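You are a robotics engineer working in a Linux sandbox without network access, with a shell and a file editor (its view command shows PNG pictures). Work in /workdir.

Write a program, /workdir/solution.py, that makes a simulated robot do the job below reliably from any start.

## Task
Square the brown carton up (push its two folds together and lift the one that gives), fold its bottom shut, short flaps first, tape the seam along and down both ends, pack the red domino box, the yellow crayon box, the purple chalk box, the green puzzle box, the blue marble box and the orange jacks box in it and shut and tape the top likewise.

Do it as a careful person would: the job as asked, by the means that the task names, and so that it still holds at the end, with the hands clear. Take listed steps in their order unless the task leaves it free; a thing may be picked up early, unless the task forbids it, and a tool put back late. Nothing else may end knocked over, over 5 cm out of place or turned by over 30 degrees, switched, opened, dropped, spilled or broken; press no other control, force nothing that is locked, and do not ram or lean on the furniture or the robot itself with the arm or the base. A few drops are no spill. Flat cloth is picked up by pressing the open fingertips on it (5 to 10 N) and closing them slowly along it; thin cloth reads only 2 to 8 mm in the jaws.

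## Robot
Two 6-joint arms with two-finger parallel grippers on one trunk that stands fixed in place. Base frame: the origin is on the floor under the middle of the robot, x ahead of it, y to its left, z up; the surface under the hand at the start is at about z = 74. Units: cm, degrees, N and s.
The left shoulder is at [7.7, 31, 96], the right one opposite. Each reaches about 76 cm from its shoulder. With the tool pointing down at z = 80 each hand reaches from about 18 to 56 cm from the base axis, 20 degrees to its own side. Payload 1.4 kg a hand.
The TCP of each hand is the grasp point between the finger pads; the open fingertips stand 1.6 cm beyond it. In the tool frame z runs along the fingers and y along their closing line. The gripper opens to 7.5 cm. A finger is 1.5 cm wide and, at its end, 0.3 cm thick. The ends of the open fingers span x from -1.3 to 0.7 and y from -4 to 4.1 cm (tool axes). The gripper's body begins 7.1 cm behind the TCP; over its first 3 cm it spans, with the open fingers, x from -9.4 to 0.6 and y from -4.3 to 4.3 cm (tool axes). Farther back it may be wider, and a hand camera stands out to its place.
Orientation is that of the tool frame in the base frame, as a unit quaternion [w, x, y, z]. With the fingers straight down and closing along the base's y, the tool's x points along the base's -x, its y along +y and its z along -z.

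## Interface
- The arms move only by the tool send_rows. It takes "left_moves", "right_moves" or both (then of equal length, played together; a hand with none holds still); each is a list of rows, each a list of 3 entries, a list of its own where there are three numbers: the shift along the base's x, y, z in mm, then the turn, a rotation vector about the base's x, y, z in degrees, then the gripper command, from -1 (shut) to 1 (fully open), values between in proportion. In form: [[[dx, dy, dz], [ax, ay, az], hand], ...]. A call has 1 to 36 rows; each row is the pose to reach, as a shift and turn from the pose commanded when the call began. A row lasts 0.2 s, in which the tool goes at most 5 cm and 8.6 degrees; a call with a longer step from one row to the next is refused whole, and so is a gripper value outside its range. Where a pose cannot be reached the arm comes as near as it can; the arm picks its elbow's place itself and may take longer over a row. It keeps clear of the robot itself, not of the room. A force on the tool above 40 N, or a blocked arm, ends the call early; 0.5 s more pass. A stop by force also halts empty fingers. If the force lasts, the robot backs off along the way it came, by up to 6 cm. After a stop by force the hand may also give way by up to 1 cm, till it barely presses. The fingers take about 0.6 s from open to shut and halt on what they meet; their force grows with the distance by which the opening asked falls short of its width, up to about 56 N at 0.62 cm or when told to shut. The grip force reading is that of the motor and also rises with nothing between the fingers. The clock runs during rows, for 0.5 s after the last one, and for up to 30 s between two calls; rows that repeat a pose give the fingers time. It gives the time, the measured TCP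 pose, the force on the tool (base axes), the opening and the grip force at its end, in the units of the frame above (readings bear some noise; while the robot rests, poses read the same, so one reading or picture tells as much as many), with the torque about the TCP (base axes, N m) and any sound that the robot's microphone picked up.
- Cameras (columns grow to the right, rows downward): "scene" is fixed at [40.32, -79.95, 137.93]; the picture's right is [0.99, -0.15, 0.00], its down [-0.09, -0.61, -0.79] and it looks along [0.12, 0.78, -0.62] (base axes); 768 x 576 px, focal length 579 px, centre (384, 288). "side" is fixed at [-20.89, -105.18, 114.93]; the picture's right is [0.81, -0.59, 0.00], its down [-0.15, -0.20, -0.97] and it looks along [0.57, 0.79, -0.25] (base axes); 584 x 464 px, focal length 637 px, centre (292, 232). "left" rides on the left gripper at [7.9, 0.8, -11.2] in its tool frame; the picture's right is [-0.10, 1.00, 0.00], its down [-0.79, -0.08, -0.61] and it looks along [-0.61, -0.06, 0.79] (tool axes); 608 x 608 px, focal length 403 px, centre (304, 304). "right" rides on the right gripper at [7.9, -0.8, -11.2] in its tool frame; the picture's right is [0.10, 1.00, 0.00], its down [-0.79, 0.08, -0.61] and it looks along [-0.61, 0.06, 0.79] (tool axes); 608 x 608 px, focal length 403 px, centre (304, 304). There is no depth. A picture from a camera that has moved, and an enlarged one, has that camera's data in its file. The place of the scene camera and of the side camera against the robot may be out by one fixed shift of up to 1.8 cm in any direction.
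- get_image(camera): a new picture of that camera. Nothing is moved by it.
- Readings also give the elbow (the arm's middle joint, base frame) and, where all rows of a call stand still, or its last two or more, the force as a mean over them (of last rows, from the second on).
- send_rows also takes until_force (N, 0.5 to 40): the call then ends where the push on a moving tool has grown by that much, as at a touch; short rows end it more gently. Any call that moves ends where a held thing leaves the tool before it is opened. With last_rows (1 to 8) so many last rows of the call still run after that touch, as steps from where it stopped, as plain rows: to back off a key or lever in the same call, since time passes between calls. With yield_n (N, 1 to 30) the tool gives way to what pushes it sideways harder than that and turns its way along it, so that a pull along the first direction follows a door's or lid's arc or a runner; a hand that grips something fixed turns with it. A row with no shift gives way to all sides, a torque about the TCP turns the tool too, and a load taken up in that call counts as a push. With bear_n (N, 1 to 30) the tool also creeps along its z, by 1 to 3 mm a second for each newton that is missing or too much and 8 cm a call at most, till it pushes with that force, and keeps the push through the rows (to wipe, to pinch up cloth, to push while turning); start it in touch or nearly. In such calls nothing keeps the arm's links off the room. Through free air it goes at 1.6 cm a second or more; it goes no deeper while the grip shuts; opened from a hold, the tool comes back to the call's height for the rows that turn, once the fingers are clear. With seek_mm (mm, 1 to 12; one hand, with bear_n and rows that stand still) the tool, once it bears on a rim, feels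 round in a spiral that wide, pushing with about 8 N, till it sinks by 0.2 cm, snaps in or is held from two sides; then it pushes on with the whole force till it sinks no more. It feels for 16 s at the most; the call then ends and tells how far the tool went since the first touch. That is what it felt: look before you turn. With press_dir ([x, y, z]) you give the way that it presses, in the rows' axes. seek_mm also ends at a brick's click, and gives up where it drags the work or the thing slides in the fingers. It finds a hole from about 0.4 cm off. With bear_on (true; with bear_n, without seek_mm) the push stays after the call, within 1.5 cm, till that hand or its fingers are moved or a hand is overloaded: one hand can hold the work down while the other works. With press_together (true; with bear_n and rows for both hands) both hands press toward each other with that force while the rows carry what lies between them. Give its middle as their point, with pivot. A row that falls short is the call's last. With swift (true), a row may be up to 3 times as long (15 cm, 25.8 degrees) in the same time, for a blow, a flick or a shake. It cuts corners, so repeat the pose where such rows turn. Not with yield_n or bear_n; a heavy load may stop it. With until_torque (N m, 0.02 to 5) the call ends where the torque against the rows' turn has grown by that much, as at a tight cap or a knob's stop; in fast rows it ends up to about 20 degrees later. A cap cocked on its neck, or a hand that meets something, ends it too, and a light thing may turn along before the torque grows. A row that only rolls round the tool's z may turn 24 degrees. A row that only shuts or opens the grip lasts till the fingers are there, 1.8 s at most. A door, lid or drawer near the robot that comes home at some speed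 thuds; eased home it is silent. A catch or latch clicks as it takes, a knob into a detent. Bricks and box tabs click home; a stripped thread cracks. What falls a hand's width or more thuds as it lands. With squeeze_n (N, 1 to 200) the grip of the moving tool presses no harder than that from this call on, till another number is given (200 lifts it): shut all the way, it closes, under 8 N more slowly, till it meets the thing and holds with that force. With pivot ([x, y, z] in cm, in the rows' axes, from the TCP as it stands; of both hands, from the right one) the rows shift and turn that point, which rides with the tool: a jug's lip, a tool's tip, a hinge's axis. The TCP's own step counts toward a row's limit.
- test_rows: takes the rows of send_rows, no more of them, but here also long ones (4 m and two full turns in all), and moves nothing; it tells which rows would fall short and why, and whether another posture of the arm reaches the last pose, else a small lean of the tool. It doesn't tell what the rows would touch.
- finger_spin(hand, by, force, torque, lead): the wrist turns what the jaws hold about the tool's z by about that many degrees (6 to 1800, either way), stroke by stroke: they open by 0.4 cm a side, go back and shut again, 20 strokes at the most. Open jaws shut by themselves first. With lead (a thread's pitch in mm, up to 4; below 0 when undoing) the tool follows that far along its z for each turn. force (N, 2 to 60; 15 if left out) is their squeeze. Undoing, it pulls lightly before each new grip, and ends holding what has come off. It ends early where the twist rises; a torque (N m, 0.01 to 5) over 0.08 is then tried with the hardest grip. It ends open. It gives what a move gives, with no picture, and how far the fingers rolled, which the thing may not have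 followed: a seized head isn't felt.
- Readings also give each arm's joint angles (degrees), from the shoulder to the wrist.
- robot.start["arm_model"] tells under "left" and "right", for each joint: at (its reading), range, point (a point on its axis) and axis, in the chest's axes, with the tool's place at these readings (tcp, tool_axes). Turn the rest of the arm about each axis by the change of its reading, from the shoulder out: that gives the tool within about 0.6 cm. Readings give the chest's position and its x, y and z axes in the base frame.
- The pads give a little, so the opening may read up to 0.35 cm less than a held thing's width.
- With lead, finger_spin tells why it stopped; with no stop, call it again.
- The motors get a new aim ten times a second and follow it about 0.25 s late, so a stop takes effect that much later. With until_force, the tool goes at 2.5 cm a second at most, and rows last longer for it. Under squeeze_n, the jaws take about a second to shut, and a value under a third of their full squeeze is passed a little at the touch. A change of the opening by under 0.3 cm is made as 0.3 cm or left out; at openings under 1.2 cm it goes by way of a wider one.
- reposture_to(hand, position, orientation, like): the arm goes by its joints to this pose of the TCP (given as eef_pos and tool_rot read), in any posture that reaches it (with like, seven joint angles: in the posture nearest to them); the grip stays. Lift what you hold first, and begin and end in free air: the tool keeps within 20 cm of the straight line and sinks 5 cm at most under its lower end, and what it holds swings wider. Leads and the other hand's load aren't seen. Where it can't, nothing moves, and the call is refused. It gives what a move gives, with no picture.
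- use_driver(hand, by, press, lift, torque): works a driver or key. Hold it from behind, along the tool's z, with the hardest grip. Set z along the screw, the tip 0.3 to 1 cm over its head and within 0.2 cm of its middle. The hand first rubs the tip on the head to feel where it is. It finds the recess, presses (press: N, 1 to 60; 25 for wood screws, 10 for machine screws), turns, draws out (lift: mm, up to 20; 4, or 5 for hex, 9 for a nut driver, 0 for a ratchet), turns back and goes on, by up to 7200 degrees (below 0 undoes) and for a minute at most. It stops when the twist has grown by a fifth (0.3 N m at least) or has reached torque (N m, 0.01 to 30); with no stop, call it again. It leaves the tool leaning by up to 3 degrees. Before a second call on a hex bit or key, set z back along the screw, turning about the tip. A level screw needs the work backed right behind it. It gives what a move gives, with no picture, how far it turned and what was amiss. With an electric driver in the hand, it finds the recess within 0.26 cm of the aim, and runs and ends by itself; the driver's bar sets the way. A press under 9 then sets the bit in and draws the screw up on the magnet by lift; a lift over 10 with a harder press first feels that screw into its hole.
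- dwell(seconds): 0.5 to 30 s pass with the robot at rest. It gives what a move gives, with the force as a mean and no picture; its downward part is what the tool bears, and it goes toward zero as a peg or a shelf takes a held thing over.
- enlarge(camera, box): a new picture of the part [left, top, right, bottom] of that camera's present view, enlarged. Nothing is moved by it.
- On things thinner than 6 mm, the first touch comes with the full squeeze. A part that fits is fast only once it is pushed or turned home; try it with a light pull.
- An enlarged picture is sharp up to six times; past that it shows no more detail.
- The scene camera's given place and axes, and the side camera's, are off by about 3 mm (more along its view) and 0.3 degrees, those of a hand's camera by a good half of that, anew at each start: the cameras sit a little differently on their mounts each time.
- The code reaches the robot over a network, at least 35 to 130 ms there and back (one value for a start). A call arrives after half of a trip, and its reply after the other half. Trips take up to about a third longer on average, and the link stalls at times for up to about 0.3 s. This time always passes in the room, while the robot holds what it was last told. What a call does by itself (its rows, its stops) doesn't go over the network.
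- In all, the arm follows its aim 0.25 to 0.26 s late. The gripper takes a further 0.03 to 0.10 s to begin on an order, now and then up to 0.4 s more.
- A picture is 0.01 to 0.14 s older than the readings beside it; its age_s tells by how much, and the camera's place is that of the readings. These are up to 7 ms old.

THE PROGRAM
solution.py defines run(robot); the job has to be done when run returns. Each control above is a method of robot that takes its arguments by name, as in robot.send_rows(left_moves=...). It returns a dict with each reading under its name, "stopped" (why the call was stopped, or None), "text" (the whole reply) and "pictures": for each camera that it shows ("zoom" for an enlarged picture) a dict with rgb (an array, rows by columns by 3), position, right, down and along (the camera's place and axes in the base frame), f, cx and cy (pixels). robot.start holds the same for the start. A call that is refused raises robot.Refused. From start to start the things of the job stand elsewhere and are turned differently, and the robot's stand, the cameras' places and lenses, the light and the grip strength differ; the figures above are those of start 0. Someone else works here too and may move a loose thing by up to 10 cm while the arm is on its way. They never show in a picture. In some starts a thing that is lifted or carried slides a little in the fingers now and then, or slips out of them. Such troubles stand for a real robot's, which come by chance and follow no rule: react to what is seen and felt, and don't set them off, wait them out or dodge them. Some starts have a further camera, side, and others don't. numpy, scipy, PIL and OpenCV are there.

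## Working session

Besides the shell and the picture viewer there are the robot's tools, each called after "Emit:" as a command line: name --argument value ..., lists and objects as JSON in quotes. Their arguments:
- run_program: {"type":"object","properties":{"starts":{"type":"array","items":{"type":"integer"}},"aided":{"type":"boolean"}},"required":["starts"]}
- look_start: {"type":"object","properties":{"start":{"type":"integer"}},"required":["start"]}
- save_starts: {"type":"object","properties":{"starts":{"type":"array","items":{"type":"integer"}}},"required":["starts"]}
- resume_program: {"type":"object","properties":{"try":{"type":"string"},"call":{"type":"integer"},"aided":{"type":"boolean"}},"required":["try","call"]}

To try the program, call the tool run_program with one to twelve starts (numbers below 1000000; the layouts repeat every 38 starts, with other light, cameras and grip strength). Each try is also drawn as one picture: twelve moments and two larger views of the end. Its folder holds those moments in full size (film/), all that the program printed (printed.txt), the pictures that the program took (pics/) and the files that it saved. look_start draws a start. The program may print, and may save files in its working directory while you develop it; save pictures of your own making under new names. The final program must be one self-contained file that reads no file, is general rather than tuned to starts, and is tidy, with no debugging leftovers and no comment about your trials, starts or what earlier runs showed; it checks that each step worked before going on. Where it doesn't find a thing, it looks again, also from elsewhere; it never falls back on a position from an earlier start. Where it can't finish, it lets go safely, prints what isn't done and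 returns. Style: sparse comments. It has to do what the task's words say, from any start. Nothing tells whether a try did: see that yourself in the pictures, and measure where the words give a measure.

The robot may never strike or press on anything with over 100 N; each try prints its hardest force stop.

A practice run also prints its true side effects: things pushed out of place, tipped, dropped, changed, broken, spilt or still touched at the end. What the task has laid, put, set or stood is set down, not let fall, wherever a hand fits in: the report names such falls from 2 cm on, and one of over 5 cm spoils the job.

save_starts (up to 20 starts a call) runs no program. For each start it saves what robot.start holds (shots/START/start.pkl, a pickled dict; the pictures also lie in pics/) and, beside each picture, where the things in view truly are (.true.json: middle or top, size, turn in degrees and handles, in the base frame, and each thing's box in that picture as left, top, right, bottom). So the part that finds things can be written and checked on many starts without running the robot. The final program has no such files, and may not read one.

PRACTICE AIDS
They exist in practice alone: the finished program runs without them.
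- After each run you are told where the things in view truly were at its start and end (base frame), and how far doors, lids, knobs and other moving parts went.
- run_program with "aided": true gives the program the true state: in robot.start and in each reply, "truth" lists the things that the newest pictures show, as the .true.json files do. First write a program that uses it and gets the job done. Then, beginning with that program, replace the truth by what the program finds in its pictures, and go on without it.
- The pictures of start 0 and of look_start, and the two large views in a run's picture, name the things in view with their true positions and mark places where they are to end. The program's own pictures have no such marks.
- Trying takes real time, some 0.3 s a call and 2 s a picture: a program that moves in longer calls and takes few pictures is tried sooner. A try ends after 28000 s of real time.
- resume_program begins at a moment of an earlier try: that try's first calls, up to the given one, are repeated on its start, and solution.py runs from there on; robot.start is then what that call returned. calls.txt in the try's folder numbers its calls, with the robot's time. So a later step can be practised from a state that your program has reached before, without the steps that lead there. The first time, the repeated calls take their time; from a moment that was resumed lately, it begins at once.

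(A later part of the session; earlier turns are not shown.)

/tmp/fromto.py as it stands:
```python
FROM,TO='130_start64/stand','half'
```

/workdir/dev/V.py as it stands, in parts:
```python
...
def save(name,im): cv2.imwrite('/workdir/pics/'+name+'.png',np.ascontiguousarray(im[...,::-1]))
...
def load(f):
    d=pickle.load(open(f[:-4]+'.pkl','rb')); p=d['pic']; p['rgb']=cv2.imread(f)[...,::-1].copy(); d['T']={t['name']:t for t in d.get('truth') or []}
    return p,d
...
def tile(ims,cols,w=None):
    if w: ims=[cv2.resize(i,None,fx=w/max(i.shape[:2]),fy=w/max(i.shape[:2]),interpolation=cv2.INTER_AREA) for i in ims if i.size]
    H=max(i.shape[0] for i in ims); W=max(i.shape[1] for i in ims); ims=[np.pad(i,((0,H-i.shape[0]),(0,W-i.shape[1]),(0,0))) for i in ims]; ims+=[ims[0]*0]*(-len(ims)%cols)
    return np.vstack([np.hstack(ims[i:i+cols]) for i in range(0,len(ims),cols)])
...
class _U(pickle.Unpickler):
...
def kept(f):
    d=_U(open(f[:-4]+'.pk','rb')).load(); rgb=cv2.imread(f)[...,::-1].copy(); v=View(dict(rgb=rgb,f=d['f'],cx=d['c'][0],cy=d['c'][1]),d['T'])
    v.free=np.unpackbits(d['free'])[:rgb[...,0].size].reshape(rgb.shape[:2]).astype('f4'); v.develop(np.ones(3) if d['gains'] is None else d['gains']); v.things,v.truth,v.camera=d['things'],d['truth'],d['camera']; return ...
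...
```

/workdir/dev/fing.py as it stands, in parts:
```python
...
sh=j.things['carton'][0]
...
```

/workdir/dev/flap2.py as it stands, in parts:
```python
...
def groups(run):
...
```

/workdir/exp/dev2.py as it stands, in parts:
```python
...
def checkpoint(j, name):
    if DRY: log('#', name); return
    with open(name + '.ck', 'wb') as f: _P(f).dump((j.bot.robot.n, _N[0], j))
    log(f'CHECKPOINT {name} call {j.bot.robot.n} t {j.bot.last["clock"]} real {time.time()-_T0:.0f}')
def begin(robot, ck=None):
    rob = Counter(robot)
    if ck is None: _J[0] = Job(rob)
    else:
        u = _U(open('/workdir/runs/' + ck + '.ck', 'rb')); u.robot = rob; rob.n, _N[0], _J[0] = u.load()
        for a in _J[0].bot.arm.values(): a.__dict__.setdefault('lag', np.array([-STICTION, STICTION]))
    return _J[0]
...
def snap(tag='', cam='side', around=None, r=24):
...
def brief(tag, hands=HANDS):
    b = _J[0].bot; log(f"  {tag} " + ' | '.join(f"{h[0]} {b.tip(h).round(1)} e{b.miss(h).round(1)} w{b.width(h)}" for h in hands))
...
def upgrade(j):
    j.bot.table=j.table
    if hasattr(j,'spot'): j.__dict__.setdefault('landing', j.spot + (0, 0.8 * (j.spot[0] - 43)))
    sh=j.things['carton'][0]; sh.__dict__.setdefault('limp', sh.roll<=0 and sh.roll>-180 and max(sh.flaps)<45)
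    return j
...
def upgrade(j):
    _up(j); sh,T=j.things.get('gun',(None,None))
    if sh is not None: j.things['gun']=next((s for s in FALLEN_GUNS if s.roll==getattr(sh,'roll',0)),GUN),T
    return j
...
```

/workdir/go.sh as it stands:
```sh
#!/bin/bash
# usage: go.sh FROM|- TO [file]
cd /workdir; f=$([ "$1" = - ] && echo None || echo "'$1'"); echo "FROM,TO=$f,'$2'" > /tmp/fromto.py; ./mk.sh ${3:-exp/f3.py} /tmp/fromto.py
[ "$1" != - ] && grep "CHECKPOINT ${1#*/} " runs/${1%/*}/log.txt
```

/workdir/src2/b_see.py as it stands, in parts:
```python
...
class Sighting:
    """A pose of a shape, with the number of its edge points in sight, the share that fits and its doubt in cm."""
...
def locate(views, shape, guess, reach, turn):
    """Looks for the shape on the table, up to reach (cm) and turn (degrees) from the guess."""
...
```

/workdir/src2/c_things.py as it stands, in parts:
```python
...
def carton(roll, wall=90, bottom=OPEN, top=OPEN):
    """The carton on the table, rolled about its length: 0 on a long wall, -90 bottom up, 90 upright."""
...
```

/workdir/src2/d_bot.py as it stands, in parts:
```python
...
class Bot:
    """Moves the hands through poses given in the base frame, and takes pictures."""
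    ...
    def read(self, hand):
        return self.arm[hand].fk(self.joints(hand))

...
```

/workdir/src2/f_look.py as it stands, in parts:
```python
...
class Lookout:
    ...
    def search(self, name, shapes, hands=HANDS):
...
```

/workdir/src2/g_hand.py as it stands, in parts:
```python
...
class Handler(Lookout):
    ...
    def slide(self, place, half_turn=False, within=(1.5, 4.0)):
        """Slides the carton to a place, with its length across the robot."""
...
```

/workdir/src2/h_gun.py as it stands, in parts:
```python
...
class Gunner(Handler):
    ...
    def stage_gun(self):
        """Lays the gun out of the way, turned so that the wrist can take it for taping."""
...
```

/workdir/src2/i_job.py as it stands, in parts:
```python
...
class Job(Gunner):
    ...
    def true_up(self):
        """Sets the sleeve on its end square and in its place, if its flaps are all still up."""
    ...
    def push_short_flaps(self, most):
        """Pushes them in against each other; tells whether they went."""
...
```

```bash
cd /workdir; cat runs/131_start64/log.txt | cut -c1-200 | head -50; grep -n "push_short_flaps\|spread_long" runs/131_start64/trace.txt | cut -c1-200 | head -60
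```

```text
  found gun 0 (62.4,-59.6,10) ([59.4, -61.1, 76.9], 10.0, 0)
  see true_up:2138>see_shear:2124 (50.1,-6.1,-87)->(50.1,-6.0,-87) r-90 w90 n845 sh0.50 sc0.29 v3 | [42.8, -6.5, 86.1] yaw -86.0 tilt 90 wall 86.3 
  see fold_and_tape:2422>fold_short_flaps:2222 (50.1,-6.1,-86)->(51.3,-3.6,-71) r-90 w90 n776 sh0.44 sc0.17 v3 | [44.6, -6.5, 86.1] yaw -70.0 tilt 90 wall 79.7 lbf=22
  see fold_short_flaps:2219>spread_long_flaps:2213 (51.3,-3.6,-71)->(49.0,-1.6,-43) r-90 w90 n762 sh0.45 sc0.15 v3 | [44.3, -7.4, 86.1] yaw -42.0 tilt 90 wall 76.3 fbf=-3 lbf=22
  !! FAIL approach:1533>travel:902 the right hand cannot reach [ 61. -13.  97.]
  see g:2859>recover:2606 (49.0,-1.6,-43)->(50.5,-2.9,-41) r-90 w72 n757 sh0.51 sc0.38 v3 | [44.3, -7.4, 86.1] yaw -42.0 tilt 90 wall 76.3 fbf=-3 lbf=22
  see true_up:2138>see_shear:2124 (50.5,-2.9,-41)->(50.5,-3.0,-42) r-90 w72 n718 sh0.51 sc0.33 v3 | [44.3, -7.4, 86.1] yaw -42.0 tilt 90 wall 76.3 fbf=-3 lbf=22
  see true_up:2138>see_shear:2124 (50.3,-2.7,-42)->(51.3,-3.5,-43) r-90 w72 n741 sh0.53 sc0.34 v3 | [45.0, -7.7, 86.1] yaw -43.0 tilt 90 wall 77.8 fbf=-2 lbf=22
  see true_up:2138>see_shear:2124 (49.0,-8.2,-83)->(48.5,-8.2,-88) r-90 w90 n931 sh0.54 sc0.25 v3 | [41.2, -9.4, 86.1] yaw -88.0 tilt 90 wall 94.4 lbf=9
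  see fold_and_tape:2422>fold_short_flaps:2221 (48.4,-8.5,-89)->(48.2,-1.4,-83) r-90 w90 n537 sh0.44 sc0.25 v3 | [40.9, -1.6, 86.1] yaw -84.0 tilt 90 wall 85.3 lbf=31 rbf=6
  !! STOP fold_far_flap:2297>turn_in:2285 stopped in row 3 (right hand): the force on the tool passed its limit at 43 N (the readings are from after the stop); the commande
  !! FAIL fold_far_flap:2297>turn_in:2285 stopped in row 3 (right hand): the force on the tool passed its limit at 43 N (the readings are from
  see g:2859>recover:2606 (48.2,-1.4,-83)->(45.8,-1.7,-94) r-90 w90 n881 sh0.38 sc0.09 v3 | [38.3, -0.9, 86.1] yaw -93.0 tilt 90 wall 84.9 ftf=6 lbf=42 rbf=3
  see slide:1661>clamp:1639 (49.0,-13.0,-90)->(48.9,-12.9,-87) r-90 w90 n841 sh0.41 sc0.23 v3 | [41.7, -12.6, 86.1] yaw -87.0 tilt 90 wall 84.4 lbf=42 rbf=3
  !! FAIL fold_far_flap:2297>turn_in:2283 the fingers have missed the far flap
  see g:2859>recover:2606 (48.9,-12.9,-87)->(45.5,-12.0,-75) r-90 w90 n727 sh0.54 sc0.33 v3 | [38.6, -13.8, 86.1] yaw -74.0 tilt 90 wall 88.2 ftf=7 lbf=57 rbf=3
  see slide:1661>clamp:1639 (49.0,-13.0,-90)->(49.1,-13.0,-88) r-90 w90 n826 sh0.48 sc0.27 v3 | [42.0, -12.9, 86.1] yaw -88.0 tilt 90 wall 86.2 lbf=57 rbf=3
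  see fold_and_tape:2424>fold_far_flap:2314 (49.1,-13.0,-88)->(47.5,-14.8,-91) r-90 w90 n366 sh0.39 sc0.06 v2 | [40.3, -15.1, 86.1] yaw -91.0 tilt 90 wall 92.4 bbf=75 lbf=89 rbf=-8
  see fold_and_tape:2424>fold_far_flap:2325 (47.5,-14.8,-91)->(47.0,-14.4,-91) r-90 w90 n420 sh0.45 sc0.20 v2 | [39.6, -15.0, 86.0] yaw -90.0 tilt 90 wall 91.7 bbf=90 lbf=90 rbf=-3
  see fold_and_tape:2426>fold_near_flap:2357 (47.0,-14.4,-91)->(47.2,-15.1,-91) r-90 w90 n552 sh0.54 sc0.11 v2 | [40.0, -15.0, 85.9] yaw -90.0 tilt 89 wall 91.7 bbf=90 btf=4 fbf=90 lbf=90 rbf=-3
  held [-0.1  0.2  0.3  0.  -0.1 -1.1] mid [ 46.9 -41.7  99.1] tilt 90 ([47.3, -41.2, 98.5], 90)
  !! FAIL tape_half:2397>strip:1861 the roller is not on the carton
  see g:2859>recover:2606 (47.2,-15.1,-91)->(47.1,-11.8,-99) r-90 w90 n850 sh0.64 sc0.31 v3 | [39.9, -10.9, 86.1] yaw -99.0 tilt 90 wall 89.9 bbf=52 fbf=53 ftf=7 lbf=87
  see slide:1661>clamp:1639 (49.0,-13.0,-90)->(49.7,-12.9,-92) r-90 w90 n957 sh0.58 sc0.33 v3 | [42.4, -12.8, 86.1] yaw -91.0 tilt 90 wall 89.9 bbf=52 fbf=52 ftf=7 lbf=87
  see fold_and_tape:2428>tape_half:2395 (49.7,-12.9,-92)->(49.6,-12.8,-92) r-90 w90 n347 sh0.65 sc0.17 v2 | [42.3, -12.8, 86.1] yaw -91.0 tilt 90 wall 90.1 bbf=90 fbf=90 ftf=8 lbf=90
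  held [-0.4  0.2  0.2  0.   0.2 -0.6] mid [ 49.  -39.3  98.9] tilt 91 ([49.5, -38.9, 98.3], 91)
  !! FAIL tape_half:2397>strip:1861 the roller is not on the carton
ABORT Failure('the roller is not on the carton') [('main', 2888), ('_persisting', 2865), ('persist', 2632), ('g', 2859), ('fold_and_tape', 2428), ('tape_half', 2397), ('strip', 1861), ('expect', 43)]
  TRUE abort [42.3, -12.8, 86.1] yaw -91.0 tilt 90 wall 90.0 bbf=90 fbf=90 lbf=90
36:341 push_short_flaps:2238>jaws:864 l [ 37.8   4.1 105.5] e[0.4 0.1 0.1] r1 w5.0 r [ 32.8 -16.  101.6] e[ 0.2 -0.3 -0. ] r0 w4.97
39:349 push_short_flaps:2240>settle:838 l [49.1  8.8 95.9] e[-0.1 -0.1 -0.2] r0 w5.0 r [ 51.1 -21.   96. ] e[-0.   0.  -0.1] r0 w4.97
40:350 push_short_flaps:2240>settle:838 l [49.   8.8 95.9] e[-0.2 -0.1 -0.2] r1 w5.0
41:351 push_short_flaps:2240>settle:838 l [49.   8.8 96. ] e[-0.2 -0.1 -0.1] r1 w5.0
42:352 fold_short_flaps:2220>push_short_flaps:2241 l [49.4  5.5 96.1] e[0.  0.1 0. ] r1 w5.0 r [ 50.8 -17.3  96. ] e[-0.1  0.3 -0.1] r1 w4.97
43:353 fold_short_flaps:2220>push_short_flaps:2244 l [49.7  4.5 96.2] e[0.2 0.3 0.1] r1 w5.0 p[ 0. -2. -0.] r [ 50.9 -16.4  95.3] e[ 0.1 -0.  -0.7] r1 w4.97 p[-0.  2. -0.]
44:354 fold_short_flaps:2220>push_short_flaps:2244 l [49.8  3.2 95.9] e[0.2 0.6 0.3] r1 w5.0 p[ 0. -2. -1.] r [ 50.7 -15.5  94.7] e[ 0.  -0.7 -1. ] r2 w4.97 p[-0.  2. -1.]
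45:355 fold_short_flaps:2220>push_short_flaps:2244 l [49.9  2.2 95.3] e[0.2 0.9 0.5] r1 w5.0 p[ 0. -2. -2.] r [ 50.6 -15.1  93.6] e[ 0.  -1.7 -1.3] r3 w4.97 p[-0.  2. -2.]
46:356 fold_short_flaps:2220>push_short_flaps:2244 l [50.   1.4 94.5] e[0.2 1.3 0.8] r1 w5.0 p[ 0. -2. -4.] r [ 50.5 -15.2  91.8] e[-0.1 -2.9 -1.8] r6 w4.97 p[-0.  2. -4.]
47:357 fold_short_flaps:2220>push_short_flaps:2250 l [50.1  1.6 94.5] e[0.3 1.4 0.9] r1 w5.0 r [ 50.6 -15.2  92. ] e[ 0.  -2.9 -1.6] r6 w5.0
48:358 fold_short_flaps:2220>push_short_flaps:2251 l [49.7  8.  96.4] e[ 0.4  0.1 -0.9] r1 w5.0 r [ 51.1 -20.2  97. ] e[ 0.1 -0.2 -0.3] r1 w4.97
56:379 spread_long_flaps:2205>settle:838 r [ 56.7  -3.7 100.9] e[ 0.5 -0.1 -0.2] r1 w0.0
57:381 spread_long_flaps:2205>settle:838 l [ 46.4  -3.8 101.1] e[-0.1 -0.1  0. ] r1 w0.0 r [ 55.8  -3.4 100.2] e[-0.4  0.2 -0.8] r2 w0.0
58:383 fold_short_flaps:2219>spread_long_flaps:2206 l [46.7 -3.8 96.8] e[ 0.3 -0.   0.8] r1 w0.0 r [55.4 -3.7 95.7] e[-0.8 -0.2 -0.3] r2 w0.0
59:385 fold_short_flaps:2219>spread_long_flaps:2209 l [43.7 -4.6 95.5] e[-0.8 -0.2 -0.9] r2 w0.0 p[-2. -1. -0.] r [58.2 -2.3 96.7] e[0.1 0.5 0.4] r1 w0.0 p[2. 1. 0.]
60:387 fold_short_flaps:2219>spread_long_flaps:2209 l [43.5 -4.8 95.6] e[-0.5 -0.2 -0.7] r2 w0.0 p[-2. -1. -0.] r [58.5 -2.1 96.9] e[-0.1  0.6  0.5] r1 w0.0 p[2. 1. 0.]
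61:389 fold_short_flaps:2219>spread_long_flaps:2209 l [43.  -5.1 95.6] e[-0.5 -0.3 -0.6] r2 w0.0 p[-2. -1. -0.] r [59.  -1.8 96.5] e[-0.2  0.7  0.2] r2 w0.0 p[2. 1. 0.]
62:391 fold_short_flaps:2219>spread_long_flaps:2209 l [42.1 -5.3 95.5] e[-0.8 -0.4 -0.7] r2 w0.0 p[-3. -1. -0.] r [59.8 -1.5 97.7] e[0.1 0.8 1.5] r3 w0.0 p[3. 1. 0.]
63:393 fold_short_flaps:2219>spread_long_flaps:2211 l [45.4 -4.1 96.6] e[-0.1 -0.   0.3] r0 w0.0 r [56.6 -2.6 95.9] e[-0.5  0.6 -0.4] r2 w0.0
64:395 fold_short_flaps:2219>spread_long_flaps:2212 l [ 45.5  -4.1 101.7] e[-0.   0.   0.4] r0 w0.0 r [ 56.3  -2.7 100.1] e[-0.9  0.5 -1.1] r3 w0.0
69:407 push_short_flaps:2238>jaws:864 l [ 38.2   6.  105.6] e[0.  0.1 0.1] r1 w4.97 r [ 33.8 -13.9 101.2] e[-0.4 -0.2 -0.4] r1 w4.97
112:480 push_short_flaps:2238>jaws:864 l [ 36.7   2.2 105.9] e[-0.1 -0.3  0.5] r1 w4.97 r [ 41.3 -22.3 105.4] e[-0.1  0.2 -0.1] r1 w4.97
115:488 push_short_flaps:2240>settle:838 l [47.9  6.6 95.7] e[-0.1  0.1 -0.4] r0 w4.97 r [ 48.6 -23.5  96.1] e[-0.1 -0.   0. ] r0 w4.97
116:489 push_short_flaps:2240>settle:838 l [48.   6.6 96. ] e[ 0.   0.1 -0.1] r0 w4.97
117:490 fold_short_flaps:2220>push_short_flaps:2241 l [48.   2.8 96.3] e[-0.1 -0.2  0.2] r1 w4.97 r [ 48.7 -20.   96.3] e[ 0.  -0.1  0.2] r1 w4.97
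118:491 fold_short_flaps:2220>push_short_flaps:2244 l [48.3  1.3 96.7] e[ 0.1 -0.5  0.6] r2 w4.97 p[ 0. -2. -0.] r [ 48.4 -18.5  95.4] e[-0.2  0.3 -0.7] r2 w4.97 p[-0.  2. -0.]
119:492 fold_short_flaps:2220>push_short_flaps:2244 l [48.3  0.1 96.1] e[ 0.1 -0.1  0.4] r2 w4.97 p[ 0. -1. -1.] r [ 48.5 -17.7  94.9] e[-0.1 -0.5 -0.8] r1 w4.97 p[-0.  1. -1.]
120:493 fold_short_flaps:2220>push_short_flaps:2244 l [48.5 -0.6 94.8] e[ 0.3  0.6 -0.1] r1 w4.97 p[ 0. -1. -1.] r [ 48.5 -17.   93.6] e[-0.  -1.2 -1.3] r2 w4.97 p[-0.  1. -1.]
121:494 fold_short_flaps:2220>push_short_flaps:2244 l [48.1 -1.7 93.3] e[-0.1  0.6 -0.4] r1 w4.97 p[ 0. -1. -2.] r [ 48.2 -15.7  92.2] e[-0.3 -1.  -1.5] r3 w4.97 p[-0.  1. -2.]
122:496 fold_short_flaps:2220>push_short_flaps:2244 l [47.9 -3.  91.2] e[-0.4 -0.1 -1. ] r1 w4.97 p[ 0. -1. -2.] r [ 48.2 -14.1  91.5] e[-0.4 -0.2 -0.7] r1 w4.97 p[-0.  1. -2.]
123:498 fold_short_flaps:2220>push_short_flaps:2244 l [48.2 -3.2 90.1] e[-0.1  0.1 -0.5] r1 w4.97 p[-0.  0. -1.] r [ 48.3 -14.2  90.8] e[-0.2 -0.6  0.2] r1 w4.97 p[ 0. -0. -1.]
124:500 fold_short_flaps:2220>push_short_flaps:2244 l [48.2 -2.7 88.4] e[-0.   0.5 -0.6] r1 w4.97 p[-0.  0. -1.] r [ 48.4 -14.3  90. ] e[-0.1 -0.5  1. ] r1 w4.97 p[ 0. -0. -1.]
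125:502 fold_short_flaps:2220>push_short_flaps:2244 l [48.  -1.9 87. ] e[-0.2  0.8 -0.8] r2 w4.97 p[-0.  1. -2.] r [ 48.4 -14.5  89.3] e[-0.1 -0.3  1.4] r1 w4.97 p[ 0. -1. -2.]
126:503 fold_short_flaps:2220>push_short_flaps:2250 l [48.3 -2.3 92.7] e[ 0.1 -0.  -0.9] r1 w4.97 r [ 48.4 -14.8  92.5] e[-0.1 -0.1 -1.1] r2 w4.97
127:504 fold_short_flaps:2220>push_short_flaps:2251 l [48.4 -0.3 98.7] e[ 0.2 -0.1 -0.4] r0 w4.97 r [ 48.5 -16.6  99.1] e[-0.1  0.1  0. ] r0 w4.97
```

```bash
cd /workdir; grep -h "see fold_and_tape:[0-9]*>fold_short_flaps" runs/11[6-9]_*/log.txt runs/12*/log.txt runs/13*/log.txt | python3 -c "
import sys,re,numpy as np
rows=[]
for l in sys.stdin:
    m=re.search(r'\(([^)]*)\)->\(([^)]*)\)',l); a,b=[np.array(x.split(','),float) for x in m.groups()]
    f=dict((k,int(v)) for k,v in re.findall(r'(\w[bt]f)=(-?\d+)',l)); e='bf' if ' r-90' in l else 'tf'
    rows.append((round(b[1]-a[1],1),round(b[0]-a[0],1),b[2]-a[2],e,f.get('l'+e),f.get('r'+e)))
ok=[r for r in rows if (r[4] or 0)>30 or (r[5] or 0)>30]
print(len(rows),len(ok))
for r in sorted(ok,key=lambda r:-abs(r[0]))[:25]: print(r)
print(sorted(abs(r[2]) for r in ok)[-10:])
print([r for r in rows if r not in ok][:50])
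"
```

```text
117 85
(np.float64(7.1), np.float64(-0.2), np.float64(6.0), 'bf', 31, 6)
(np.float64(1.6), np.float64(0.4), np.float64(19.0), 'bf', 71, None)
(np.float64(0.7), np.float64(0.0), np.float64(2.0), 'bf', 61, 65)
(np.float64(0.4), np.float64(0.4), np.float64(0.0), 'bf', 60, 65)
(np.float64(0.4), np.float64(0.0), np.float64(4.0), 'bf', 63, 65)
(np.float64(-0.4), np.float64(0.4), np.float64(-4.0), 'tf', 64, 58)
(np.float64(-0.4), np.float64(0.0), np.float64(0.0), 'tf', 65, 58)
(np.float64(-0.4), np.float64(0.0), np.float64(-1.0), 'tf', 64, 66)
(np.float64(-0.3), np.float64(0.0), np.float64(1.0), 'bf', 62, 62)
(np.float64(-0.3), np.float64(0.0), np.float64(0.0), 'tf', 65, 58)
(np.float64(-0.3), np.float64(0.0), np.float64(-1.0), 'tf', 65, 62)
(np.float64(0.3), np.float64(0.4), np.float64(0.0), 'bf', 64, 65)
(np.float64(0.2), np.float64(-0.1), np.float64(1.0), 'bf', 64, 64)
(np.float64(0.2), np.float64(-0.1), np.float64(0.0), 'tf', 65, 56)
(np.float64(0.2), np.float64(0.0), np.float64(1.0), 'bf', 61, 63)
(np.float64(-0.2), np.float64(0.4), np.float64(-2.0), 'tf', 65, 63)
(np.float64(-0.2), np.float64(-0.1), np.float64(2.0), 'bf', 67, 62)
(np.float64(0.2), np.float64(-0.2), np.float64(1.0), 'bf', 61, 67)
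(np.float64(-0.2), np.float64(0.0), np.float64(0.0), 'tf', 65, 55)
(np.float64(-0.2), np.float64(0.0), np.float64(0.0), 'tf', 63, 58)
(np.float64(0.2), np.float64(0.0), np.float64(3.0), 'bf', 66, 63)
(np.float64(0.2), np.float64(0.1), np.float64(0.0), 'bf', 63, 65)
(np.float64(-0.2), np.float64(0.0), np.float64(0.0), 'tf', 66, 58)
(np.float64(0.2), np.float64(0.0), np.float64(1.0), 'bf', 62, 64)
(np.float64(-0.2), np.float64(0.0), np.float64(1.0), 'tf', 65, 58)
[np.float64(2.0), np.float64(2.0), np.float64(3.0), np.float64(3.0), np.float64(3.0), np.float64(4.0), np.float64(4.0), np.float64(4.0), np.float64(6.0), np.float64(19.0)]
[(np.float64(0.0), np.float64(0.0), np.float64(0.0), 'tf', None, None), (np.float64(0.0), np.float64(0.0), np.float64(0.0), 'tf', None, None), (np.float64(0.1), np.float64(0.1), np.float64(-1.0), 'tf', None, None), (np.float64(-0.1), np.float64(0.0), np.float64(0.0), 'tf', None, None), (np.float64(0.0), np.float64(0.1), np.float64(0.0), 'tf', None, None), (np.float64(0.1), np.float64(0.1), np.float64(1.0), 'tf', None, None), (np.float64(0.0), np.float64(-0.1), np.float64(0.0), 'tf', None, None), (np.float64(0.0), np.float64(0.0), np.float64(-1.0), 'tf', None, None), (np.float64(0.0), np.float64(-0.1), np.float64(-1.0), 'tf', None, None), (np.float64(0.0), np.float64(0.0), np.float64(0.0), 'tf', None, None), (np.float64(0.0), np.float64(0.0), np.float64(0.0), 'tf', None, None), (np.float64(0.1), np.float64(0.0), np.float64(0.0), 'tf', None, None), (np.float64(0.0), np.float64(0.0), np.float64(-1.0), 'tf', None, None), (np.float64(0.1), np.float64(0.0), np.float64(-1.0), 'tf', None, None), (np.float64(0.2), np.float64(-0.1), np.float64(0.0), 'tf', None, None), (np.float64(0.0), np.float64(0.1), np.float64(0.0), 'tf', None, None), (np.float64(0.1),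 np.float64(0.0), np.float64(0.0), 'tf', None, None), (np.float64(0.1), np.float64(0.0), np.float64(0.0), 'tf', None, None), (np.float64(-0.1), np.float64(0.0), np.float64(0.0), 'tf', None, None), (np.float64(0.3), np.float64(0.0), np.float64(-1.0), 'tf', None, None), (np.float64(0.1), np.float64(0.0), np.float64(0.0), 'tf', None, None), (np.float64(0.2), np.float64(-0.1), np.float64(0.0), 'tf', None, None), (np.float64(0.2), np.float64(0.1), np.float64(0.0), 'tf', None, None), (np.float64(0.0), np.float64(0.0), np.float64(0.0), 'tf', None, None), (np.float64(0.1), np.float64(0.0), np.float64(0.0), 'tf', None, None), (np.float64(0.1), np.float64(0.0), np.float64(0.0), 'tf', None, None), (np.float64(-0.2), np.float64(0.0), np.float64(0.0), 'tf', None, None), (np.float64(0.2), np.float64(0.0), np.float64(0.0), 'tf', None, None), (np.float64(0.0), np.float64(0.0), np.float64(0.0), 'tf', None, None), (np.float64(0.0), np.float64(-0.2), np.float64(0.0), 'tf', None, None), (np.float64(0.1), np.float64(0.0), np.float64(0.0), 'tf', None, None), (np.float64(2.5), np.float64(1.2), np.float64(15.0), 'bf', 22, None)]
```

```bash
cd /workdir; for f in runs/11[6-9]_*/log.txt runs/12*/log.txt runs/13*/log.txt; do grep -B1 -m1 "see fold_and_tape:[0-9]*>fold_short_flaps.* r-90" $f | sed -E 's/.*(r-90 w[0-9]+).*wall ([0-9.A-Za-z]+)(.*)/\1 \2\3/' | tr '\n' '|'; echo " $f"; done | grep r-90 | sort -k3 -n | sed 's/runs.//; s/.log.txt//' | awk 'NR<=14 || NR>36'
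```

```text
r-90 w90 86.3 |r-90 w90 79.7 lbf=22| 131_start64
r-90 w90 86.3 |r-90 w90 86.2 fbf=-6 lbf=71| 130_start64
r-90 w90 86.7 |r-90 w90 87.3 lbf=63 rbf=65| 120_start44
r-90 w90 86.7 |r-90 w90 87.4 lbf=64 rbf=63| 117_start32
r-90 w90 87.0 |r-90 w90 87.5 lbf=64 rbf=63| 130_start59
r-90 w90 87.1 |r-90 w90 87.6 lbf=64 rbf=64| 130_start58
r-90 w90 87.4 |r-90 w90 87.4 lbf=64 rbf=64| 118_start5
r-90 w90 87.7 |r-90 w90 87.5 lbf=66 rbf=63| 118_start1
r-90 w90 87.7 |r-90 w90 87.6 lbf=63 rbf=65| 116_start30
r-90 w90 87.9 |r-90 w90 87.9 lbf=63 rbf=64| 130_start62
r-90 w90 88.1 |r-90 w90 87.9 lbf=66 rbf=63| 126_start57
r-90 w90 88.2 |r-90 w90 88.3 lbf=62 rbf=62| 116_start18
r-90 w90 88.2 |r-90 w90 88.3 lbf=65 rbf=64| 126_start51
r-90 w90 88.3 |r-90 w90 88.2 lbf=67 rbf=62| 117_start34
r-90 w90 89.2 |r-90 w90 89.4 lbf=63 rbf=64| 120_start40
r-90 w90 89.2 |r-90 w90 89.6 lbf=62 rbf=63| 117_start35
r-90 w90 89.3 |r-90 w90 88.6 lbf=61 rbf=67| 117_start36
r-90 w90 89.3 |r-90 w90 89.0 lbf=68 rbf=65| 116_start28
r-90 w90 89.3 |r-90 w90 89.1 lbf=65 rbf=63| 126_start88
r-90 w90 89.3 |r-90 w90 89.4 lbf=64 rbf=63| 120_start45
r-90 w90 89.4 |r-90 w90 89.0 lbf=63 rbf=65| 118_start4
r-90 w90 89.6 |r-90 w90 89.4 lbf=64 rbf=63| 130_start60
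r-90 w90 89.9 |r-90 w90 89.8 lbf=65 rbf=62| 126_start54
```

```bash
cd /workdir; cat exp/f3.py; cat mk.sh; sed -n 150,230p exp/dev2.py
```

```text
NAMES=['cal','survey','room','square','stand','half','turned','taped','upright',*TOYS,'half2','turned2','taped2','end']
def main(robot):
    j=begin(robot,FROM); FROM and upgrade(j); steps=dict(zip(NAMES,j.steps())); name=FROM and FROM.split('/')[1]
    if FROM: j.held={h:(*t,None,5.5)[:4] for h,t in j.held.items()}; sh=j.things['carton'][0]; j.things['carton']=(UPRIGHT if sh.roll==90 and name in ('upright','back',*TOYS) else sh),j.where('carton'); sh.__dict__.setdefault('flaps',(0,0,0))
    for name in NAMES[NAMES.index({'back':'orange'}.get(name,name))+1 if FROM else 0:NAMES.index(TO)+1]:
        j.persist(steps[name][1])
        if name in ('survey','room','end'): report(j)
        if name in TOYS: toys(j,name)
        if name=='room': log('  spot',j.spot)
        checkpoint(j,name)
    if TO=='end': j.leave(); log('DONE')
#!/bin/bash
# usage: mk.sh exp/file.py  -> solution.py = src2/*.py + dev2 + file
cd /workdir; cat src2/*.py exp/dev2.py "$@" > solution.py; python3 -m py_compile solution.py && echo built
def _hseen(self):
    if DRY: return
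    a = self.bot.arm['right']; g = a.grip; _held(self); G = self.bot.read('right') @ inv(a.grip); t = true_of('gun')
    log('  held', difference(g, a.grip).round(1), 'mid', apply(G, (-4, -.8, 2.9)).round(1), 'tilt %.0f' % np.degrees(np.arccos(G[2, 2])), t and (t['centre'], t['tilt']))
Gunner.see_gun_held = _hseen
def toys(j, n):
    t = true_of(n)
    if t: log('  TOY', n, apply(inv(j.where('carton')), t['centre']).round(1), round(wrap(t['yaw'] - yaw_of(j.where('carton')), 180)), t['tilt'])
def upgrade(j):
    j.bot.table=j.table
    if hasattr(j,'spot'): j.__dict__.setdefault('landing', j.spot + (0, 0.8 * (j.spot[0] - 43)))
    sh=j.things['carton'][0]; sh.__dict__.setdefault('limp', sh.roll<=0 and sh.roll>-180 and max(sh.flaps)<45)
    return j
_up=upgrade
def upgrade(j):
    _up(j); sh,T=j.things.get('gun',(None,None))
    if sh is not None: j.things['gun']=next((s for s in FALLEN_GUNS if s.roll==getattr(sh,'roll',0)),GUN),T
    return j
def resync(j, n):
    """for a resume from a call between checkpoints"""
    b=j.bot; b.last=b.robot.start; b.robot.n=n
    for h,a in b.arm.items(): a.sent,a.goal,a.push,a.trim,a.opening,a.adrift,a.turning=b.reported(h),b.read(h),0*Z,np.zeros(6),b.width(h),True,b.joints(h)
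def go_on(j,frm,to):
    steps=dict(zip(NAMES,j.steps()))
    for name in NAMES[NAMES.index(frm)+1:NAMES.index(to)+1]:
        j.persist(steps[name][1])
        if name in ('survey','room','end'): report(j)
        if name in TOYS: toys(j,name)
        checkpoint(j,name)
    if to=='end': j.leave(); log('DONE')
NAMES=['cal','survey','room','square','stand','half','turned','taped','upright',*TOYS,'half2','turned2','taped2','end']
_srch=Lookout.search
def _search(self,name,*a,**k):
    _srch(self,name,*a,**k); t=true_of(name); log('  found',name,getattr(self.things[name][0],'roll',''),show(self.where(name)),t and (t['centre'],t['yaw'],t['tilt']))
Lookout.search=_search
_persist=Job.persist
def _persisting(self,step,*a):
    def loud(f):
        def g(*a):
            try: return f(*a)
            except Failure: raise
            except Exception as e:
                log('  !! FAIL CRASH',repr(e)[:150],[(f.name,f.lineno) for f in traceback.extract_tb(e.__traceback__)][-4:]); raise
        return g
    self.recover=loud(lambda:Job.recover(self))
    try: return _persist(self,loud(step),*a)
    finally: del self.recover
Job.persist=_persisting
_resume=Bot.resume
def _resumed(self,why,rows):
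    m={h:self.miss(h).round(1) for h in HANDS}; ok=_resume(self,why,rows)
    if 'blocked' in why: log('  !! RESUME',ok,origin(('play','move','press','settle','travel','send')),why[:30],m,{h:self.miss(h).round(1) for h in HANDS})
    return ok
Bot.resume=_resumed
_si=Job.see_inside
def _see_inside(self,name):
    s=_si(self,name); t=true_of(name); m=apply(s.T,s.shape.size[2]/2*Z)
    log('  inside',name,s.shape.size,s.count,'sh%.2f sc%.2f'%(s.share,s.score),s.fair,apply(inv(self.where('carton')),m),'tilt %.0f'%np.degrees(np.arccos(s.T[2,2])),t and ((m-t['centre']).round(1),round(wrap(yaw_of(s.T)-t['yaw'],180)),t['tilt'],self.bot.robot.n-t['n'])); return s
Job.see_inside=_see_inside
_li=Job.look_inside
def _look_inside(self):
    old=self.inside; r=_li(self); log('  more',r,{k[0]:round(float(v-old[k]),1) for k,v in self.inside.items() if abs(v-old[k])>1}); return r
Job.look_inside=_look_inside
```

```bash
cd /workdir; cat > exp/p64.py <<'E'
def main(robot):
    j=upgrade(begin(robot,FROM)); j.stage_gun(); j.true_up(); j.slide(j.landing, within=(6, 13)); checkpoint(j,'pre')
    old=Bot.move
    def move(self,*a,**o):
        old(self,*a,**o)
        if sys._getframe(1).f_code.co_name=='push_short_flaps':
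            snap('p','scene',r=17); brief('    ')
    Bot.move=move
    j.push_short_flaps(120)
E
./go.sh 130_start64/stand half exp/p64.py
```

```text
built
CHECKPOINT stand call 290 t 480.9 real 465
```

Emit:
resume_program --try "130_start64" --call 290 --aided true

```text
start 64: the program ran to its end; ended at 553 s after 55 calls; force stops 0; side effects: none; picture: runs/132_start64/film.png
truly, at the start (base frame, cm): brown carton middle [53.1, -24.1, 74.2], turned -83.0 degrees; red domino box middle [46.7, 6.0, 75.7], turned -175.0 degrees; brown carton inside top [49.1, -24.6, 81.8], turned -83.0 degrees; yellow crayon box middle [56.4, 2.9, 75.1], turned 87.0 degrees; purple chalk box middle [45.9, -0.8, 75.3], turned -178.0 degrees; green puzzle box middle [64.4, 22.9, 75.8], turned -128.0 degrees; blue marble box middle [53.9, 13.5, 75.8], turned -14.0 degrees; orange jacks box middle [65.0, -4.5, 75.5], turned 50.0 degrees; brown carton left bottom flap middle [44.7, -21.7, 74.8], turned to 0.0 degrees (shut 90.0, open 0.0); brown carton front bottom flap middle [44.8, -25.2, 74.2], turned to 0.0 degrees (shut 90.0, open 0.0); brown carton left wall middle [52.6, -20.6, 74.8], turned to 2.0 degrees (shut 90.0, open 0.0); brown carton back bottom flap middle [46.7, -40.1, 75.1], turned to 0.0 degrees (shut 90.0, open 0.0); brown carton left top flap middle [60.6, -19.6, 74.8], turned to 0.0 degrees (shut 90.0, open 0.0); pink gift tray middle [60.0, 57.8, 76.5], turned -90.0 degrees; brown carton right bottom flap middle [47.5, -43.5, 74.4], turned to -0.0 degrees (shut 90.0, open 0.0); brown carton front top flap middle [61.4, -23.0, 74.2], turned to 0.0 degrees (shut 90.0, open 0.0)
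truly, at the end (base frame, cm): brown carton middle [44.1, -5.1, 86.1], turned -75.0 degrees; red domino box middle [44.4, 10.5, 75.7], turned -169.0 degrees; yellow crayon box middle [42.3, 17.5, 75.1], turned 91.0 degrees; purple chalk box middle [45.5, 28.7, 75.3], turned 161.0 degrees; green puzzle box middle [64.4, 22.9, 75.8], turned -128.0 degrees; blue marble box middle [53.2, 13.9, 75.8], turned -33.0 degrees; orange jacks box middle [63.6, 10.9, 75.5], turned -7.0 degrees; brown carton left bottom flap middle [49.0, 5.2, 93.9], turned to 22.3 degrees (shut 90.0, open 0.0); brown carton right bottom flap middle [54.5, -14.9, 94.1], turned to 1.4 degrees (shut 90.0, open 0.0); brown carton left wall middle [48.9, 6.7, 86.1], turned to 81.6 degrees (shut 90.0, open 0.0); brown carton right wall middle [54.5, -15.0, 86.1], turned to 81.6 degrees (shut 90.0, open 0.0); brown carton front bottom flap middle [44.0, -5.1, 94.5], turned to -1.4 degrees (shut 90.0, open 0.0); brown carton back bottom flap middle [59.3, -3.3, 94.5], turned to -0.4 degrees (shut 90.0, open 0.0); brown carton back wall middle [59.3, -3.3, 86.1], turned to 98.4 degrees (shut 90.0, open 0.0); brown carton left top flap middle [48.9, 6.6, 78.2], turned to 1.3 degrees (shut 90.0, open 0.0); brown carton right top flap middle [54.5, -15.0, 78.2], turned to 0.0 degrees (shut 90.0, open 0.0)
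truly, parts that move: brown carton left bottom flap turns from 90 (shut) to 0 (open) degrees: 0 at the start, -1.1 to 46.8 on the way, 22.3 at the end; brown carton front bottom flap turns from 90 (shut) to 0 (open) degrees: 0 at the start, -12.3 to 0.1 on the way, -1.4 at the end; brown carton left wall turns from 90 (shut) to 0 (open) degrees: 2 at the start, 2 to 86.3 on the way, 81.6 at the end; brown carton back bottom flap turns from 90 (shut) to 0 (open) degrees: 0 at the start, -0.4 to 1.5 on the way, -0.4 at the end; brown carton left top flap turns from 90 (shut) to 0 (open) degrees: 0 at the start, 0 to 1.3 on the way, 1.3 at the end; brown carton right bottom flap turns from 90 (shut) to 0 (open) degrees: -0 at the start, -0 to 12.1 on the way, 1.4 at the end; brown carton front top flap turns from 90 (shut) to 0 (open) degrees: 0 at the start, 0 to 1.4 on the way, 1.4 at the end; brown carton right wall turns from 90 (shut) to 0 (open) degrees: 86.3 at the start, 75.7 to 86.3 on the way, 81.6 at the end
```

```bash
cd /workdir; cat runs/132_start64/log.txt | cut -c1-200; python3 - <<'E'
exec(open('/workdir/dev/V.py').read())
fs=sorted(glob.glob('runs/132_start64/*snap.png')); save('a',tile([cv2.imread(f)[...,::-1] for f in fs[:9]],3,520))
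E
```

```text
  see true_up:2138>see_shear:2124 (50.1,-6.1,-87)->(50.1,-6.1,-87) r-90 w90 n854 sh0.53 sc0.34 v3 | [42.8, -6.5, 86.1] yaw -86.0 tilt 90 wall 86.3 
CHECKPOINT pre call 320 t 526.2 real 37
  TRUE p [43.1, -6.5, 86.1] yaw -83.0 tilt 90 wall 86.3 
       l [49.4  5.5 96.2] e[0.  0.1 0. ] w5.0 | r [ 51.1 -17.3  95.8] e[ 0.3  0.2 -0.3] w4.97
  TRUE p [43.2, -6.4, 86.1] yaw -82.0 tilt 90 wall 86.2 lbf=11 rbf=8
       l [49.6  4.5 96.1] e[0.1 0.3 0.1] w5.0 | r [ 51.1 -16.5  95.1] e[ 0.3 -0.2 -1. ] w4.97
  TRUE p [43.5, -5.7, 86.1] yaw -79.0 tilt 90 wall 82.0 lbf=27 rbf=12
       l [49.9  3.2 95.8] e[0.3 0.5 0.2] w5.0 | r [ 51.2 -15.5  94.5] e[ 0.5 -0.7 -1.2] w4.97
  TRUE p [44.5, -5.2, 86.1] yaw -73.0 tilt 90 wall 76.4 fbf=-8 lbf=38 rbf=12
       l [49.9  2.2 95.2] e[0.2 1.  0.4] w5.0 | r [ 51.2 -15.2  93.3] e[ 0.6 -1.8 -1.5] w4.97
  TRUE p [44.5, -5.1, 86.1] yaw -73.0 tilt 90 wall 75.7 fbf=-12 lbf=47 rbf=11
       l [49.9  1.5 94.5] e[0.2 1.4 0.9] w5.0 | r [ 50.9 -15.4  91.5] e[ 0.4 -3.1 -2.1] w4.97
  TRUE p [44.6, -5.1, 86.1] yaw -73.0 tilt 90 wall 75.7 fbf=-12 lbf=47 rbf=10
       l [49.9  1.6 94.5] e[0.2 1.4 0.9] w5.0 | r [ 51.1 -15.4  91.8] e[ 0.6 -3.1 -1.8] w4.97
  TRUE p [44.1, -5.1, 86.1] yaw -75.0 tilt 90 wall 81.6 lbf=22
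       l [49.4  8.2 96.2] e[ 0.1  0.3 -1.2] w5.0 | r [ 51.  -20.1  96.6] e[-0.  -0.1 -0.7] w4.97
```

View /workdir/pics/a.png

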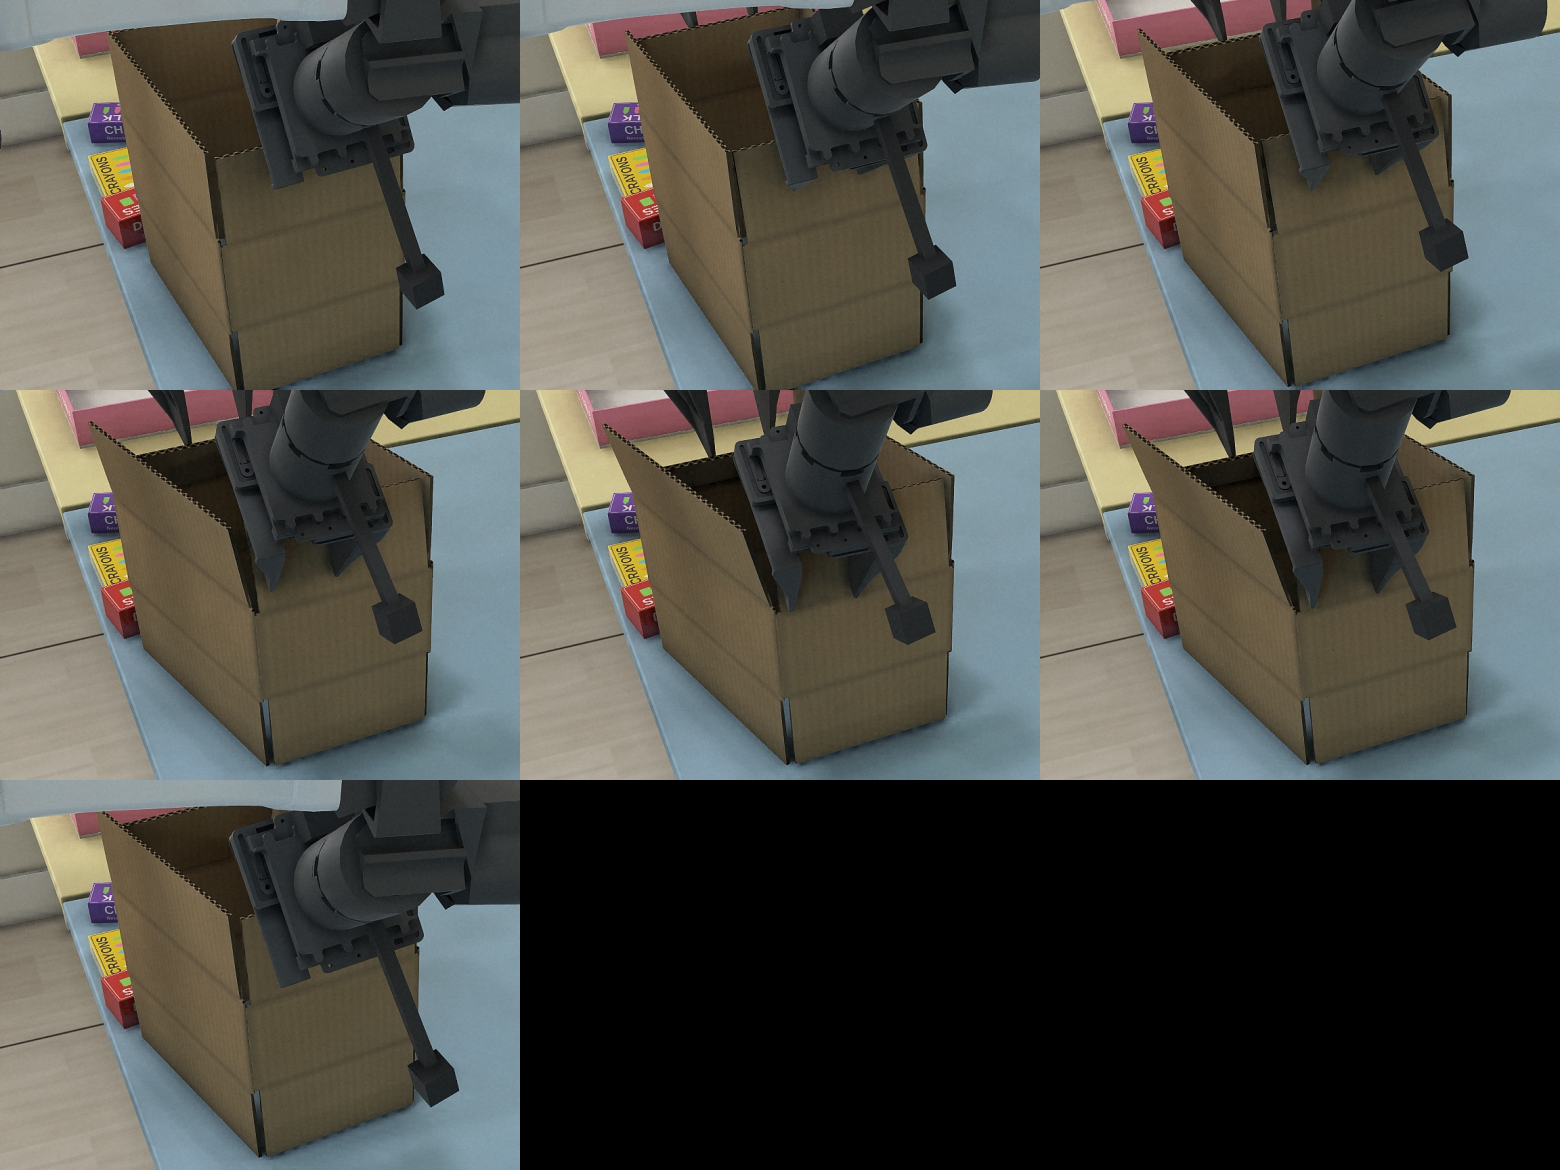

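```bash
cd /workdir; cat > dev/shear.py <<'E'
exec(open('/workdir/dev/V.py').read())
def flaps(T): return {''.join(w[0] for w in k.split()[2:]): t['now'] for k, t in T.items() if k.startswith('brown carton') and 'now' in t}
W=np.arange(78,103,2); errs=[]
for d in sorted(glob.glob('runs/120_*')+glob.glob('runs/126_*')+glob.glob('runs/13[01]_*')):
    fs=sorted(glob.glob(d+'/s*.pk')); n=0
    for i,f in enumerate(fs):
        if 'see_carton_scene' not in f: continue
        k=_U(open(f,'rb')).load(); sh,T=k['things']['carton']; fl=flaps(k['truth'])
        if sh.roll!=-90 or max([v for a,v in fl.items() if a.endswith('bf')],default=99)>25: continue
        w=fl.get('lw',fl.get('rw',180-fl['bw'] if 'bw' in fl else np.nan))
        vs=[kept(f[:-3]+'.png')]
        for g in fs[i+1:i+3]:
            if 'see_carton' in g and 'scene' not in g: vs.append(kept(g[:-3]+'.png'))
            else: break
        n+=1
        if n>1 and '131' not in d: break
        T=locate(vs,carton(-90),T,3,12).T if '131' not in d else locate(vs,carton(-90),T,8,40).T
        def peak(y):
            y=np.array(y); p=np.exp((y-y.max())/(0.03*y.max()+1e-9)); return (p*W).sum()/p.sum()
        S=[[Sighting([v],carton(-90,int(a)),T,(1.2,0.8,0.5,0.3,0.2)) for a in W] for v in vs]
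        joint=[Sighting(vs,carton(-90,int(a)),T).merit for a in W]
        each_=[peak([s.merit for s in r]) for r in S]; tot=peak(np.sum([[s.merit*s.count for s in r] for r in S],0))
        errs.append((peak(joint)-w,tot-w)); print(f[5:-20],w,'joint %.1f'%peak(joint),'each',np.round(each_,1),'sum %.1f'%tot,flush=True)
print(np.nanmean(errs,0),np.nanstd(errs,0))
E
time python3 dev/shear.py; for f in runs/11[6-9]_*/log.txt runs/12*/log.txt runs/130*/log.txt; do grep -m1 "see_shear" $f | sed -E 's/.*wall ([0-9.A-Za-z]+).*/\1/'; done | sort -n | tr '\n' ' '
```

```text
120_start40/s047 89.2 joint 89.5 each [89.4] sum 89.5
120_start44/s050 86.7 joint 86.1 each [86.  87.1 87.4] sum 86.4
120_start45/s042 89.3 joint 89.3 each [89.2] sum 89.1
120_start46/s044 88.8 joint 88.4 each [88.5] sum 88.5
120_start47/s065 88.3 joint 88.2 each [88.3] sum 88.3
120_start48/s075 88.8 joint 89.0 each [89.] sum 88.8
120_start49/s046 89.0 joint 90.0 each [90.] sum 90.0
126_start51/s043 88.2 joint 88.0 each [87.9] sum 87.8
126_start52/s041 88.4 joint 89.7 each [89.7] sum 89.8
126_start53/s048 89.1 joint 89.1 each [89.2] sum 89.2
126_start54/s040 89.9 joint 90.7 each [90.7] sum 90.7
126_start55/s042 88.4 joint 88.1 each [88.1] sum 88.4
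126_start56/s044 88.9 joint 89.7 each [89.7] sum 89.1
126_start57/s040 88.1 joint 88.1 each [87.9] sum 88.0
126_start88/s055 89.3 joint 89.4 each [89.4] sum 89.4
130_start58/s073 87.1 joint 87.1 each [87.1] sum 87.1
130_start59/s043 87.0 joint 87.8 each [87.6 87.7 87.9] sum 87.7
130_start60/s043 89.6 joint 89.3 each [89.3] sum 88.7
130_start61/s049 88.7 joint 89.9 each [89.9] sum 89.9
130_start62/s041 87.9 joint 88.1 each [88.1] sum 88.0
130_start63/s044 88.7 joint 88.0 each [88.2] sum 88.4
130_start64/s060 86.3 joint 86.2 each [86.  85.8 85.4] sum 85.7
130_start65/s043 88.8 joint 89.2 each [89.] sum 89.1
131_start64/s064 86.3 joint 86.0 each [86.1 85.4 85.4] sum 85.7
131_start64/s070 79.7 joint 90.4 each [79.1 78.  86.7] sum 81.8
131_start64/s073 79.7 joint 79.2 each [79.5] sum 79.6
131_start64/s077 76.3 joint 88.0 each [82.3 78.  85.6] sum 87.5
131_start64/s080 76.3 joint 88.0 each [78.] sum 78.0
131_start64/s081 76.3 joint 90.2 each [82.3 80.1 89.1] sum 87.1
131_start64/s084 76.3 joint 88.0 each [78.1 91.8 86.8] sum 85.7
131_start64/s090 77.8 joint 90.2 each [80.3 86.4 86.3] sum 86.1
131_start64/s096 94.4 joint 94.8 each [95.9 92.7 94.2] sum 94.4
[2.37 1.44] [4.68 3.31]
86.3 86.7 86.7 87.0 87.1 87.4 87.7 87.7 87.9 88.1 88.2 88.2 88.3 88.3 88.4 88.4 88.4 88.4 88.4 88.6 88.7 88.7 88.7 88.7 88.8 88.8 88.8 88.9 89.0 89.0 89.0 89.0 89.1 89.2 89.2 89.2 89.2 89.3 89.3 89.3 89.3 89.4 89.6 89.9 
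real	0m36.567s
user	0m36.379s
sys	0m0.360s
```

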